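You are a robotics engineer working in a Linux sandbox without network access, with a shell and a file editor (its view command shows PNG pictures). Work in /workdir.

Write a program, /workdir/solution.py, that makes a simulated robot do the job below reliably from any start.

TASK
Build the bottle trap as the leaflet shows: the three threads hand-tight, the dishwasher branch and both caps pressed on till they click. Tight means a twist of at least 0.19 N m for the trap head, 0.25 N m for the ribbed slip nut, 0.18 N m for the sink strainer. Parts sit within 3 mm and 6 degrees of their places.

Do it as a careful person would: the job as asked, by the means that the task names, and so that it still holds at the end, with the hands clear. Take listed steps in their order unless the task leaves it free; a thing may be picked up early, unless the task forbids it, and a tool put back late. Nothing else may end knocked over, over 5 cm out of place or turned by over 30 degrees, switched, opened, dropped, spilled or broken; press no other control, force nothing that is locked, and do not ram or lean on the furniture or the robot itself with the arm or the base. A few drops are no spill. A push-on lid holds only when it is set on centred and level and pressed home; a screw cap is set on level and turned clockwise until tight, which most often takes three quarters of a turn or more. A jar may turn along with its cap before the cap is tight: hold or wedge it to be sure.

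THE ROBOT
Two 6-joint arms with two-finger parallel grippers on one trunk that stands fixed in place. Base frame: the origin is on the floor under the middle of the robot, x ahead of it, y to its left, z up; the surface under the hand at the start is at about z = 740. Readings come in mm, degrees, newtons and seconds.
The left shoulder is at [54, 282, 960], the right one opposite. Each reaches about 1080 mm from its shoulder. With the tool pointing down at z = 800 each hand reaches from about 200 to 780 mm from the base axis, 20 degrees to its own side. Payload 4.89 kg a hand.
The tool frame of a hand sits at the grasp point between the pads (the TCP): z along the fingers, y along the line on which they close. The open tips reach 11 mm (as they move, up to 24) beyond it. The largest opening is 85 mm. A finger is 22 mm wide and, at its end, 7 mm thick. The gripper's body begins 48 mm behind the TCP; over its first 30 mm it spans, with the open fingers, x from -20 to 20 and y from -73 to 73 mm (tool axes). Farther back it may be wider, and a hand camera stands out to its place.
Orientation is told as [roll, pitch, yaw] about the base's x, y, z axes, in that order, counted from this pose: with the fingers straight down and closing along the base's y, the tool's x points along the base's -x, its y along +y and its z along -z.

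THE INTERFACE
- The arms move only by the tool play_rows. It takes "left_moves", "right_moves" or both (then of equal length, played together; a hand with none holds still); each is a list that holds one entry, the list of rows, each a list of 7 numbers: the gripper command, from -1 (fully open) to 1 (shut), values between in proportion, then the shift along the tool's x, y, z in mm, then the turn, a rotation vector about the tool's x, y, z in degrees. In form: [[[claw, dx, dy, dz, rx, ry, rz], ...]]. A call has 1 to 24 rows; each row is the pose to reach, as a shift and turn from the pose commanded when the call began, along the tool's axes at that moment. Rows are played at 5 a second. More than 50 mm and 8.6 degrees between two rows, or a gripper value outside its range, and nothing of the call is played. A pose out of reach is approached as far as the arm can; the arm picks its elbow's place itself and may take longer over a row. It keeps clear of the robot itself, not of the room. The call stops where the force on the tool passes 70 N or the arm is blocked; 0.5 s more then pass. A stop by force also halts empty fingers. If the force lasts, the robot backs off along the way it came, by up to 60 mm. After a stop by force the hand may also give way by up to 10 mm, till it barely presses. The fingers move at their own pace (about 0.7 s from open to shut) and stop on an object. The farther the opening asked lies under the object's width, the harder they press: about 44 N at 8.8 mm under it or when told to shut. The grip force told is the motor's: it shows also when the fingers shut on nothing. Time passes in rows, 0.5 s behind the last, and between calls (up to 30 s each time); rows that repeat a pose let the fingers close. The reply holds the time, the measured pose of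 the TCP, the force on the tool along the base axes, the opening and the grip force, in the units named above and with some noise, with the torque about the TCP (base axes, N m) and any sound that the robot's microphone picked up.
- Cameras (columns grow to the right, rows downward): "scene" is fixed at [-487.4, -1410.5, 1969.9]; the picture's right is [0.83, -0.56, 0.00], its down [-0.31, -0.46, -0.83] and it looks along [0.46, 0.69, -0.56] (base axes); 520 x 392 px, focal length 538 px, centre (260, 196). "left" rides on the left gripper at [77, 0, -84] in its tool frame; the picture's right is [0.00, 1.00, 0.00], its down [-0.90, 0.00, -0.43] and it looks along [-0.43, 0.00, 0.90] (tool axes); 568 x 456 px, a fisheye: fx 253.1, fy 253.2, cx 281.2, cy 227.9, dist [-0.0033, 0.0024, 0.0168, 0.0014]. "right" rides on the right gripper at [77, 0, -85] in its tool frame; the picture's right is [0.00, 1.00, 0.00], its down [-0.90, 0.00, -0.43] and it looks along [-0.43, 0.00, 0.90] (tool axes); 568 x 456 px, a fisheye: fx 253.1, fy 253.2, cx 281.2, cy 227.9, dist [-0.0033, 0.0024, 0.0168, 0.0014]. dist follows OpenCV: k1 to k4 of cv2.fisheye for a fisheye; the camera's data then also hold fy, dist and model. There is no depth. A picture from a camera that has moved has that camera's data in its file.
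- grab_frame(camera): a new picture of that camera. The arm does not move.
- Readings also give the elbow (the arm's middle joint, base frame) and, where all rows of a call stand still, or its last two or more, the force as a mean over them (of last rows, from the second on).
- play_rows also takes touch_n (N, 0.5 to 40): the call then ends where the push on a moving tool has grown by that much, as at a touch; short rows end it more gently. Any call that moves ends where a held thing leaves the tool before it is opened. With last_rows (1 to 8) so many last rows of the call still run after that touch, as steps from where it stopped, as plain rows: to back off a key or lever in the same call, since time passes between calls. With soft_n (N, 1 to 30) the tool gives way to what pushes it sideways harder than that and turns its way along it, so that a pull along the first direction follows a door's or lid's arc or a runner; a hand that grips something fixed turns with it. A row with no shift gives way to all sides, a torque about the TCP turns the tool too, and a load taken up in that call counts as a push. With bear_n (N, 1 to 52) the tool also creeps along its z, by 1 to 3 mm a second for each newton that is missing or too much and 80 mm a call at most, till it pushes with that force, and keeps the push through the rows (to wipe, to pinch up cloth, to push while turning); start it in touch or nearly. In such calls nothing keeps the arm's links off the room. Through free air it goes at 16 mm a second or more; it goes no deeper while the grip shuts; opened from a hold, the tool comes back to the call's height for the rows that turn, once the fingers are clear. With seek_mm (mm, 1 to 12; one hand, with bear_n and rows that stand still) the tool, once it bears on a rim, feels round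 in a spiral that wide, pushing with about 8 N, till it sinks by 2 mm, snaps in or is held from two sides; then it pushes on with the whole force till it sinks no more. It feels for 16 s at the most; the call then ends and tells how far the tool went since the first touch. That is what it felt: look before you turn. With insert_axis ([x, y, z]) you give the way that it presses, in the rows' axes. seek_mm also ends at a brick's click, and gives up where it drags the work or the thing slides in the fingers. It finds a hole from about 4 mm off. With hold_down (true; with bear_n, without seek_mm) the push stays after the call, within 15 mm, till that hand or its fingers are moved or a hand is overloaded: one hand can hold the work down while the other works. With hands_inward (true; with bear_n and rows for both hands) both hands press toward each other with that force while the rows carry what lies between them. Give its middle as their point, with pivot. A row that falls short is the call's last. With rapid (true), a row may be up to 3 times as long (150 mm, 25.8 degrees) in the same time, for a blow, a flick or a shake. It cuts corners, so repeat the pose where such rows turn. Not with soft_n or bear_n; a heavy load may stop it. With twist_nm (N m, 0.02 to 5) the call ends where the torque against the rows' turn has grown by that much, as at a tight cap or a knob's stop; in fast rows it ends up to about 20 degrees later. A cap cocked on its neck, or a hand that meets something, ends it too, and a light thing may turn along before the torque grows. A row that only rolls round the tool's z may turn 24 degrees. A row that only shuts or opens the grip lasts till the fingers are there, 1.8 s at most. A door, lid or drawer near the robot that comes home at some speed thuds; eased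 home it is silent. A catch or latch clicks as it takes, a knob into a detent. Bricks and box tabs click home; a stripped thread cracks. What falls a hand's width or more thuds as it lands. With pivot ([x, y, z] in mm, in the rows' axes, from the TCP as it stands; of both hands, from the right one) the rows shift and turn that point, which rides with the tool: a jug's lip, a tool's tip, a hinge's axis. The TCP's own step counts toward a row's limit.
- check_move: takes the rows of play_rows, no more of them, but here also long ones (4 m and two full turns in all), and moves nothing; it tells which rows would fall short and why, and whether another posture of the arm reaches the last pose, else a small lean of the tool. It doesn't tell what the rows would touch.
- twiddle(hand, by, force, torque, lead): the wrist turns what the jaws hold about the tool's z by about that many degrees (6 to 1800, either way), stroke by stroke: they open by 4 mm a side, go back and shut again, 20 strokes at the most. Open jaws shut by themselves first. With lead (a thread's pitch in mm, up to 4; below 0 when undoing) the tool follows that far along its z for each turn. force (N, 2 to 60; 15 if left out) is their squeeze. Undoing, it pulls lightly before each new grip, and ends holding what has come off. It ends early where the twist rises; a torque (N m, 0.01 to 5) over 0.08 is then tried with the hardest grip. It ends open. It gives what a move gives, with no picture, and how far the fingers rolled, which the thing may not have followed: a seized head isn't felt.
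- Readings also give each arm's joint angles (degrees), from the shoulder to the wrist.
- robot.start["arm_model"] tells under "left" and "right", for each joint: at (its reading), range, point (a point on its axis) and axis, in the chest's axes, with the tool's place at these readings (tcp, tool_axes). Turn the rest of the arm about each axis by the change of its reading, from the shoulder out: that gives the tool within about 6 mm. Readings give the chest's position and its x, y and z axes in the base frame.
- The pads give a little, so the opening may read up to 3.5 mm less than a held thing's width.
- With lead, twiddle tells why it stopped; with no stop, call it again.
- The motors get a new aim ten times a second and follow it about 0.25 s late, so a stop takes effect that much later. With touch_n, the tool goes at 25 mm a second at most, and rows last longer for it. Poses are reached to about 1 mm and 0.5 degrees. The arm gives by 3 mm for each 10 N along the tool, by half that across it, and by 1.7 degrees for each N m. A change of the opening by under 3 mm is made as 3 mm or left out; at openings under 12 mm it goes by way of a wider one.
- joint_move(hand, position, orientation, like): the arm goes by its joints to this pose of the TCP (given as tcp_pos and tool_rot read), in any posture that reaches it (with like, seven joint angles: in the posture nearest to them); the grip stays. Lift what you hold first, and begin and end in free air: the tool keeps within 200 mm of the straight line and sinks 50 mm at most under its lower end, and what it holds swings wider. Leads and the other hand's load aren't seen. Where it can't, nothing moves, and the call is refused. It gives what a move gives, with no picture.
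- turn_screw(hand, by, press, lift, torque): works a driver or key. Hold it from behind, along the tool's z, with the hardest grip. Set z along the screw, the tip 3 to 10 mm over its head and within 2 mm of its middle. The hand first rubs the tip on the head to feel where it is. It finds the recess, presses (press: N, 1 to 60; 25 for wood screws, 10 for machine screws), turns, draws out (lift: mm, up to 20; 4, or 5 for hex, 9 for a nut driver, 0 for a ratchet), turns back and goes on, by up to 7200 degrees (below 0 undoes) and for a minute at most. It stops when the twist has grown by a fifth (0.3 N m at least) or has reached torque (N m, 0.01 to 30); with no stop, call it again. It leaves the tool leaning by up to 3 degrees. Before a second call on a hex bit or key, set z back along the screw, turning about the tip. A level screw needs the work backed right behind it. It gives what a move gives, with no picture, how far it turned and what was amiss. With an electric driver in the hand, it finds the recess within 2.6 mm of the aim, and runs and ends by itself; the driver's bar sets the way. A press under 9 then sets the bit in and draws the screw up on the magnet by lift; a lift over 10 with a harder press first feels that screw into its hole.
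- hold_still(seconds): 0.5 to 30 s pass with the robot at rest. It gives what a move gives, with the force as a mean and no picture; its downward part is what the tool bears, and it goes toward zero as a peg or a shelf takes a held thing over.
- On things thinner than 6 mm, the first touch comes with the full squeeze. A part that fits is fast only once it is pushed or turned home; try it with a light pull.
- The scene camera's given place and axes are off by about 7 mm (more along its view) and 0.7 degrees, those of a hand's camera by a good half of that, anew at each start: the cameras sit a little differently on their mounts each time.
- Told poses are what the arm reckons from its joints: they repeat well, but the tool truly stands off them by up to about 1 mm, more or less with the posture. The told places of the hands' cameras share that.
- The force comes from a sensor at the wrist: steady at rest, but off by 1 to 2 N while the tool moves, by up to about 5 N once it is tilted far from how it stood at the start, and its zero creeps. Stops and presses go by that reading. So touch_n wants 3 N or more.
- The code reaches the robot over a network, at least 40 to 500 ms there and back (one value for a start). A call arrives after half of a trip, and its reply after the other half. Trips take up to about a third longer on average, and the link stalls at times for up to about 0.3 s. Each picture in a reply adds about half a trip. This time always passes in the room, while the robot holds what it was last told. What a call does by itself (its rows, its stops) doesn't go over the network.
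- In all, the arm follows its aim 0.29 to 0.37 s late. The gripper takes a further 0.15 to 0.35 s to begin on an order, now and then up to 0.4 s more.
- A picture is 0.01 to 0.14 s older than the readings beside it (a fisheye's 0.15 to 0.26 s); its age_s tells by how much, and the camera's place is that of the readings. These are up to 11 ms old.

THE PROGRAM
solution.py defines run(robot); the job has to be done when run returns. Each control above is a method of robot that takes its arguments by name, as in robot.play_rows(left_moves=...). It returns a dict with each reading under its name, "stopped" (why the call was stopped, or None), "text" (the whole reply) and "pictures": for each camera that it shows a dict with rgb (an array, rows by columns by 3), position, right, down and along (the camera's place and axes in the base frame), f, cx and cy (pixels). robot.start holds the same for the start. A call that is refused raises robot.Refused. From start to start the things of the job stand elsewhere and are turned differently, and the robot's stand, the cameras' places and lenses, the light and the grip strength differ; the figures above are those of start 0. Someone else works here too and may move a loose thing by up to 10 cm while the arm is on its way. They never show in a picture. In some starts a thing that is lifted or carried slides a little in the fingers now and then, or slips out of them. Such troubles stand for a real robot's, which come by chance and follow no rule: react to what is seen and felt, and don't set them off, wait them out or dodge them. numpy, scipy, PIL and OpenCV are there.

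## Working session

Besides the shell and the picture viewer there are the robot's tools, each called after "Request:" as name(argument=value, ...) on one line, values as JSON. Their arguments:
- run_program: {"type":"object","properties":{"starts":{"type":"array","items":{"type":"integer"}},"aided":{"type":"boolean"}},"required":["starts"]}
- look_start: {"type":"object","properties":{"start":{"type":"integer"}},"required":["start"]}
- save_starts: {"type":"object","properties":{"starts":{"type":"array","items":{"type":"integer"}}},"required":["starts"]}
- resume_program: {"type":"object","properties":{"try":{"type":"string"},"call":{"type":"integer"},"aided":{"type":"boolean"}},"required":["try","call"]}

Start 0 reads:
time_s: 0.0
left_tcp_pos: [565.6, 265.4, 1062.9]
left_tool_rot: [0.0, 0.0, 0.0]
left_ft_force: [0.0, 0.0, 0.0]
left_moment: [0.0, 0.0, 0.0]
left_finger_gap: 85.3
left_finger_force: 0.1
left_joint angles: [2.3, 3.7, 0.0, 98.0, 101.7, 90.0, 2.3]
left_elbow: [87.0, 412.0, 1384.0]
right_tcp_pos: [638.0, -258.0, 1022.2]
right_tool_rot: [0.0, 0.0, -0.1]
right_ft_force: [0.0, 0.0, 0.0]
right_moment: [0.0, 0.0, 0.0]
right_finger_gap: 85.3
right_finger_force: 0.0
right_joint angles: [2.7, 14.7, 0.0, 91.1, 105.8, 90.0, 2.8]
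right_elbow: [167.0, -408.0, 1370.9]
chest position: [-0.0, 0.1, 960.1]
chest axes: [[1.0, 0.0, 0.0], [0.0, 1.0, 0.0], [0.0, 0.0, 1.0]]
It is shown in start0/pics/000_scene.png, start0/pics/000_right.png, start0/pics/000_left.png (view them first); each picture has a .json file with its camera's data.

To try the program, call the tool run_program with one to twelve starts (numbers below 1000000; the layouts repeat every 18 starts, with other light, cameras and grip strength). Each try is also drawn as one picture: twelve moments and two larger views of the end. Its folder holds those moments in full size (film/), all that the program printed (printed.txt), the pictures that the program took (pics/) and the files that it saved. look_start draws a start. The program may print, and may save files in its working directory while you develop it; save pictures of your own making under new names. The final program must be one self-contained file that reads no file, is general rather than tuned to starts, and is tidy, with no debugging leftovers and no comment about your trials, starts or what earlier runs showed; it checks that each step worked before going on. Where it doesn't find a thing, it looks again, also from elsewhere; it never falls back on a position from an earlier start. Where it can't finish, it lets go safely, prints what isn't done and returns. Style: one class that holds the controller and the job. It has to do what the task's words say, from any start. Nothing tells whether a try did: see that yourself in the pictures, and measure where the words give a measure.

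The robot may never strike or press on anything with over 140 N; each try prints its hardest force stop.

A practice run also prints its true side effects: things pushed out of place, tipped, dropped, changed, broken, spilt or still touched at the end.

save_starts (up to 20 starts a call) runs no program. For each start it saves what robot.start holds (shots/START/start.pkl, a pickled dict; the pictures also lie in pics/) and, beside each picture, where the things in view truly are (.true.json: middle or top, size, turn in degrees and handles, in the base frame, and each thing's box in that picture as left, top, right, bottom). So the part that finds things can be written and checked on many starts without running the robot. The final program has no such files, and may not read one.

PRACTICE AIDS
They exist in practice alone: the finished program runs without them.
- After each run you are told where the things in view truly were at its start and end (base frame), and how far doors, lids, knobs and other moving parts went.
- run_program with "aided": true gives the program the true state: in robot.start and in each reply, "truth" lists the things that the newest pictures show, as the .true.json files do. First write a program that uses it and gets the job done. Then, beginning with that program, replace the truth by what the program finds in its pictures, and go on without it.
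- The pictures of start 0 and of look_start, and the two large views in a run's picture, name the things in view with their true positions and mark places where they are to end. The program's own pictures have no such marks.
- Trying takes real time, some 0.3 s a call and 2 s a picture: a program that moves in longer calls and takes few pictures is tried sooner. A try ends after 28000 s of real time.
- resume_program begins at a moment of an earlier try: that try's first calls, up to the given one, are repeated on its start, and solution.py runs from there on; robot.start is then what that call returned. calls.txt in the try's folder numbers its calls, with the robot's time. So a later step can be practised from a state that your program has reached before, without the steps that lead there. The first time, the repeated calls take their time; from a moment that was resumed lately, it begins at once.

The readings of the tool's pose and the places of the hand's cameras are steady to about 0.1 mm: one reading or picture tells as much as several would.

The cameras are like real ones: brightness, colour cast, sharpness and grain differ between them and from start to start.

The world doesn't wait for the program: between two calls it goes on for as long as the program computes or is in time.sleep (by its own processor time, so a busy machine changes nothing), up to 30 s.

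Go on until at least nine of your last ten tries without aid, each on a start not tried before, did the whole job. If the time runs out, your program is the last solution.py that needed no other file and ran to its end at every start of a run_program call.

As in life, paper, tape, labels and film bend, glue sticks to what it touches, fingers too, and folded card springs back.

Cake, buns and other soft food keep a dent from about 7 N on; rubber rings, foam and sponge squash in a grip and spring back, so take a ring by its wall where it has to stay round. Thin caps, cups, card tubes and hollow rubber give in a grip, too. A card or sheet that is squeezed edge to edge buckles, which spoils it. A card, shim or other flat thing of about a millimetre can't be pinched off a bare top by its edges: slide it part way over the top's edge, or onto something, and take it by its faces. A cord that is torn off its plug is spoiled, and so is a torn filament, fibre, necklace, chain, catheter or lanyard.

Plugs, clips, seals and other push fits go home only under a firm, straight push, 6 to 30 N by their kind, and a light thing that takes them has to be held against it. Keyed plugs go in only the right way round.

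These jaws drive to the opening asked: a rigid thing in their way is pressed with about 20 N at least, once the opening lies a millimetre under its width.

```bash
cd /workdir; ls -laR . | head -50; cat start0/pics/*.json; nproc; free -g; python3 -c "import cv2, scipy, numpy; print(cv2.__version__, scipy.__version__, numpy.__version__)"; pip list 2>/dev/null
```

```text
.:
total 16
drwxr-xr-x  4 agent agent 4096 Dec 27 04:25 .
drwxr-xr-x 22 root  root  4096 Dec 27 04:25 ..
drwxr-xr-x  2 agent agent 4096 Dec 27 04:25 pics
drwxr-xr-x  3 agent agent 4096 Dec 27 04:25 start0

./pics:
total 8
drwxr-xr-x 2 agent agent 4096 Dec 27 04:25 .
drwxr-xr-x 4 agent agent 4096 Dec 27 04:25 ..

./start0:
total 12
drwxr-xr-x 3 agent agent 4096 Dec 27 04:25 .
drwxr-xr-x 4 agent agent 4096 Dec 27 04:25 ..
drwxr-xr-x 2 agent agent 4096 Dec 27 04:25 pics

./start0/pics:
total 1040
drwxr-xr-x 2 agent agent   4096 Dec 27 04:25 .
drwxr-xr-x 3 agent agent   4096 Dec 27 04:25 ..
-rw-r--r-- 1 agent agent    271 Jan  1  1970 000_left.json
-rw-r--r-- 1 agent agent 393538 Jan  1  1970 000_left.png
-rw-r--r-- 1 agent agent    272 Jan  1  1970 000_right.json
-rw-r--r-- 1 agent agent 336327 Jan  1  1970 000_right.png
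-rw-r--r-- 1 agent agent    197 Jan  1  1970 000_scene.json
-rw-r--r-- 1 agent agent 304958 Jan  1  1970 000_scene.png
{"position": [488.4, 265.8, 1146.7], "right": [-0.0004, 1.0, -0.0007], "down": [0.9025, 0.0006, 0.4308], "along": [0.4308, -0.0005, -0.9025], "f": 253.1, "cx": 281.2, "cy": 227.9, "fy": 253.2, "dist": [-0.0033, 0.0024, 0.0168, 0.0014], "model": "fisheye", "age_s": 0.232}{"position": [561.6, -257.7, 1107.2], "right": [0.0014, 1.0, -0.0007], "down": [0.9021, -0.0009, 0.4315], "along": [0.4314, -0.0012, -0.9021], "f": 253.1, "cx": 281.2, "cy": 227.9, "fy": 253.2, "dist": [-0.0033, 0.0024, 0.0168, 0.0014], "model": "fisheye", "age_s": 0.211}{"position": [-487.4, -1410.5, 1969.9], "right": [0.8298, -0.558, 0.0], "down": [-0.3101, -0.4611, -0.8314], "along": [0.464, 0.6899, -0.5556], "f": 538.5, "cx": 260.0, "cy": 196.0, "age_s": 0.106}2
               total        used        free      shared  buff/cache   available
Mem:               3           0           3           0           0           3
Swap:              0           0           0
4.12.0 1.16.1 2.3.5
```

View /workdir/start0/pics/000_scene.png

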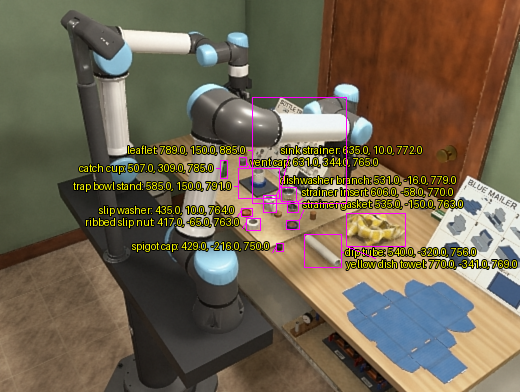

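View /workdir/start0/pics/000_right.png

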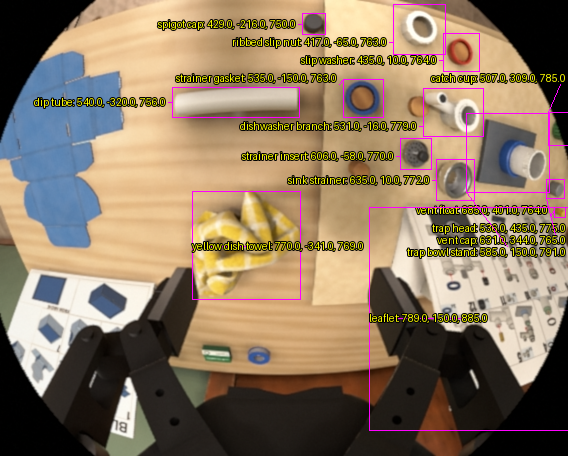

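View /workdir/start0/pics/000_left.png

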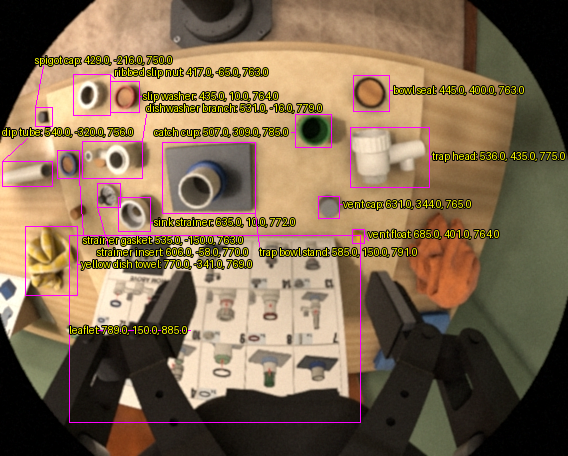

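Request:
save_starts(starts=[0,1,2,3,4,5,6,7,8,9,10,11,12,13,14,15,16,17])

```text
shots/0: start.pkl, pics/000_scene.true.json, pics/000_right.true.json, pics/000_left.true.json
shots/1: start.pkl, pics/000_scene.true.json, pics/000_right.true.json, pics/000_left.true.json
shots/2: start.pkl, pics/000_scene.true.json, pics/000_right.true.json, pics/000_left.true.json
shots/3: start.pkl, pics/000_scene.true.json, pics/000_right.true.json, pics/000_left.true.json
shots/4: start.pkl, pics/000_scene.true.json, pics/000_right.true.json, pics/000_left.true.json
shots/5: start.pkl, pics/000_scene.true.json, pics/000_right.true.json, pics/000_left.true.json
shots/6: start.pkl, pics/000_scene.true.json, pics/000_right.true.json, pics/000_left.true.json
shots/7: start.pkl, pics/000_scene.true.json, pics/000_right.true.json, pics/000_left.true.json
shots/8: start.pkl, pics/000_scene.true.json, pics/000_right.true.json, pics/000_left.true.json
shots/9: start.pkl, pics/000_scene.true.json, pics/000_right.true.json, pics/000_left.true.json
shots/10: start.pkl, pics/000_scene.true.json, pics/000_right.true.json, pics/000_left.true.json
shots/11: start.pkl, pics/000_scene.true.json, pics/000_right.true.json, pics/000_left.true.json
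shots/12: start.pkl, pics/000_scene.true.json, pics/000_right.true.json, pics/000_left.true.json
shots/13: start.pkl, pics/000_scene.true.json, pics/000_right.true.json, pics/000_left.true.json
shots/14: start.pkl, pics/000_scene.true.json, pics/000_right.true.json, pics/000_left.true.json
shots/15: start.pkl, pics/000_scene.true.json, pics/000_right.true.json, pics/000_left.true.json
shots/16: start.pkl, pics/000_scene.true.json, pics/000_right.true.json, pics/000_left.true.json
shots/17: start.pkl, pics/000_scene.true.json, pics/000_right.true.json, pics/000_left.true.json
```

```bash
cd /workdir; ls -R shots/0; cat shots/0/pics/000_left.true.json; echo; python3 -c "
import pickle
s=pickle.load(open('shots/0/start.pkl','rb'))
for k,v in s.items():
    if k=='pictures':
        for c,p in v.items(): print(c,{a:(b if a!='rgb' else b.shape) for a,b in p.items()})
    else: print(k,repr(v))
"
```

```text
shots/0:
pics
start.pkl

shots/0/pics:
000_left.json
000_left.png
000_left.true.json
000_right.json
000_right.png
000_right.true.json
000_scene.json
000_scene.png
000_scene.true.json
{"time_s": 0.0, "things": [{"name": "catch cup", "centre": [507.0, 309.0, 785.0], "size": [42.0, 42.0, 66.0], "yaw": 24.0, "tilt": 0, "foot_top_z": [752.0, 818.0], "box": [295, 114, 331, 147]}, {"name": "bowl seal", "centre": [445.0, 400.0, 763.0], "size": [50.0, 50.0, 6.0], "yaw": -90.0, "tilt": 0, "foot_top_z": [760.0, 766.0], "box": [353, 75, 389, 111]}, {"name": "vent float", "centre": [685.0, 401.0, 764.0], "size": [15.0, 15.0, 24.0], "yaw": 49.0, "tilt": 0, "foot_top_z": [752.0, 776.0], "box": [352, 229, 364, 243]}, {"name": "dip tube", "centre": [540.0, -320.0, 756.0], "size": [32.0, 32.0, 165.0], "yaw": -180.0, "tilt": 90, "foot_top_z": [737.0, 775.0], "box": [2, 161, 52, 186]}, {"name":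 "slip washer", "centre": [435.0, 10.0, 764.0], "size": [41.0, 41.0, 8.0], "yaw": -90.0, "tilt": 0, "foot_top_z": [760.0, 768.0], "box": [110, 81, 139, 112]}, {"name": "strainer gasket", "centre": [535.0, -150.0, 763.0], "size": [48.0, 48.0, 7.0], "yaw": -90.0, "tilt": 0, "foot_top_z": [760.0, 767.0], "box": [57, 150, 79, 178]}, {"name": "strainer insert", "centre": [606.0, -58.0, 770.0], "size": [41.0, 41.0, 37.0], "yaw": 10.0, "tilt": 0, "foot_top_z": [752.0, 789.0], "box": [97, 183, 120, 207]}, {"name": "trap head", "centre": [536.0, 435.0, 775.0], "size": [121.0, 58.0, 74.0], "yaw": 105.0, "tilt": 96, "foot_top_z": [734.0, 815.0], "box": [350, 127, 429, 187]}, {"name": "vent cap", "centre": [631.0, 344.0, 765.0], "size": [31.0, 31.0, 26.0], "yaw": -127.0, "tilt": 0, "foot_top_z": [752.0, 778.0], "box": [318, 196, 339, 218]}, {"name": "ribbed slip nut", "centre": [417.0, -65.0, 763.0], "size": [49.0, 49.0, 22.0], "yaw": -35.0, "tilt": 0, "foot_top_z": [752.0, 774.0], "box": [73, 74, 110, 115]}, {"name": "dishwasher branch", "centre": [531.0, -16.0, 779.0], "size": [88.0, 48.0, 54.0], "yaw": 75.0, "tilt": 0, "foot_top_z": [752.0, 806.0], "box": [82, 141, 142, 178]}, {"name": "spigot cap", "centre": [429.0, -216.0, 750.0], "size": [25.0, 25.0, 20.0], "yaw": -71.0, "tilt": 0, "foot_top_z": [740.0, 760.0], "box": [35, 107, 52, 126]}, {"name": "sink strainer", "centre": [635.0, 10.0, 772.0], "size": [58.0, 58.0, 40.0], "yaw": -90.0, "tilt": 0, "foot_top_z": [752.0, 792.0], "box": [118, 197, 150, 231]}, {"name": "yellow dish towel", "centre": [770.0, -341.0, 769.0], "corners": [[670.0, -307.0, 761.0], [741.0, -401.0, 764.0], [883.0, -395.0, 746.0], [753.0, -232.0, 757.0]], "top_z": 825.0, "own_corners": [[883.0, -395.0, 746.0], [785.0, -349.0, 741.0], [691.0, -293.0, 741.0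], [800.0, -280.0, 741.0]], "lies_open": 0.16, "box": [25, 226, 77, 295]}, {"name": "trap bowl stand", "centre": [585.0, 150.0, 791.0], "size": [140.0, 110.0, 78.0], "yaw": -90.0, "tilt": 0, "foot_top_z": [752.0, 830.0], "box": [162, 142, 255, 213]}, {"name": "leaflet", "centre": [789.0, 150.0, 885.0], "size": [420.0, 193.0, 265.0], "yaw": -90.0, "tilt": 0, "foot_top_z": [752.0, 1017.0], "box": [69, 235, 360, 422]}]}
stopped None
text 'time_s: 0.0\nleft_tcp_pos: [565.6, 265.4, 1062.9]\nleft_tool_rot: [0.0, 0.0, 0.0]\nleft_ft_force: [0.0, 0.0, 0.0]\nleft_moment: [0.0, 0.0, 0.0]\nleft_finger_gap: 85.3\nleft_finger_force: 0.1\nleft_joint angles: [2.3, 3.7, 0.0, 98.0, 101.7, 90.0, 2.3]\nleft_elbow: [87.0, 412.0, 1384.0]\nright_tcp_pos: [638.0, -258.0, 1022.2]\nright_tool_rot: [0.0, 0.0, -0.1]\nright_ft_force: [0.0, 0.0, 0.0]\nright_moment: [0.0, 0.0, 0.0]\nright_finger_gap: 85.3\nright_finger_force: 0.0\nright_joint angles: [2.7, 14.7, 0.0, 91.1, 105.8, 90.0, 2.8]\nright_elbow: [167.0, -408.0, 1370.9]\nchest position: [-0.0, 0.1, 960.1]\nchest axes: [[1.0, 0.0, 0.0], [0.0, 1.0, 0.0], [0.0, 0.0, 1.0]]'
time_s 0.0
left_tcp_pos [565.6, 265.4, 1062.9]
left_tool_rot [0.0, 0.0, 0.0]
left_ft_force [0.0, 0.0, 0.0]
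left_moment [0.0, 0.0, 0.0]
left_finger_gap 85.3
left_finger_force 0.1
left_joint angles [2.3, 3.7, 0.0, 98.0, 101.7, 90.0, 2.3]
left_elbow [87.0, 412.0, 1384.0]
right_tcp_pos [638.0, -258.0, 1022.2]
right_tool_rot [0.0, 0.0, -0.1]
right_ft_force [0.0, 0.0, 0.0]
right_moment [0.0, 0.0, 0.0]
right_finger_gap 85.3
right_finger_force 0.0
right_joint angles [2.7, 14.7, 0.0, 91.1, 105.8, 90.0, 2.8]
right_elbow [167.0, -408.0, 1370.9]
chest position [-0.0, 0.1, 960.1]
chest axes [[1.0, 0.0, 0.0], [0.0, 1.0, 0.0], [0.0, 0.0, 1.0]]
scene {'position': array([ -487.4, -1410.5,  1969.9]), 'right': array([ 0.8298, -0.558 ,  0.    ]), 'down': array([-0.3101, -0.4611, -0.8314]), 'along': array([ 0.464 ,  0.6899, -0.5556]), 'f': 538.5, 'cx': 260.0, 'cy': 196.0, 'age_s': 0.106, 'rgb': (392, 520, 3)}
right {'position': array([ 561.6, -257.7, 1107.2]), 'right': array([ 1.4e-03,  1.0e+00, -7.0e-04]), 'down': array([ 9.021e-01, -9.000e-04,  4.315e-01]), 'along': array([ 0.4314, -0.0012, -0.9021]), 'f': 253.1, 'cx': 281.2, 'cy': 227.9, 'fy': 253.2, 'dist': array([-0.0033,  0.0024,  0.0168,  0.0014]), 'model': 'fisheye', 'age_s': 0.211, 'rgb': (456, 568, 3)}
left {'position': array([ 488.4,  265.8, 1146.7]), 'right': array([-4.e-04,  1.e+00, -7.e-04]), 'down': array([9.025e-01, 6.000e-04, 4.308e-01]), 'along': array([ 4.308e-01, -5.000e-04, -9.025e-01]), 'f': 253.1, 'cx': 281.2, 'cy': 227.9, 'fy': 253.2, 'dist': array([-0.0033,  0.0024,  0.0168,  0.0014]), 'model': 'fisheye', 'age_s': 0.232, 'rgb': (456, 568, 3)}
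arm_model {'left': {'at': [2.3, 3.69, 0.0, 97.97, 101.67, 89.97, 2.3], 'range': [[-170.0, 170.0], [-95.0, 112.0], [0.0, 0.0], [2.0, 164.0], [-66.0, 273.0], [-170.0, 170.0], [-175.0, 175.0]], 'point': [[60.0, 420.0, 0.0], [54.5, 282.1, 0.0], [54.5, 282.1, 0.0], [87.0, 411.9, 424.1], [470.6, 396.5, 344.9], [465.5, 269.6, 344.9], [565.5, 265.5, 244.9]], 'axis': [[0.0, 0.0, -1.0], [0.0402, 0.9992, 0.0], [0.0, 0.0, 0.0], [0.0402, 0.9992, 0.0], [-0.0402, -0.9992, 0.0], [0.9992, -0.0402, 0.0001], [-0.0001, 0.0006, 1.0]], 'slides': [False, False, False, False, False, False, False], 'tcp': [565.5, 265.4, 102.8], 'tool_axes': [[-1.0, 0.0001, -0.0001], [0.0001, 1.0, -0.0006], [0.0001, -0.0006, -1.0]]}, 'right': {'at': [2.74, 14.69, 0.0, 91.09, 105.8, 90.02, 2.85], 'range': [[-170.0, 170.0], [-95.0, 112.0], [0.0, 0.0], [2.0, 164.0], [-66.0, 273.0], [-170.0, 170.0], [-175.0, 175.0]], 'point': [[60.0, -420.0, 0.0], [53.4, -282.2, 0.0], [53.4, -282.2, 0.0], [167.3, -407.8, 411.1], [544.1, -389.8, 304.5], [538.0, -262.9, 304.5], [637.9, -258.2, 204.6]], 'axis': [[0.0, 0.0, 1.0], [-0.0479, 0.9989, 0.0], [0.0, 0.0, 0.0], [-0.0479, 0.9989, 0.0], [0.0479, -0.9989, 0.0], [-0.9989, -0.0479, -0.0004], [0.0004, -0.0003, -1.0]], 'slides': [False, False, False, False, False, False, False], 'tcp': [638.0, -258.2, 62.5], 'tool_axes': [[-1.0, 0.0018, -0.0004], [0.0018, 1.0, -0.0003], [0.0004, -0.0003, -1.0]]}}
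```

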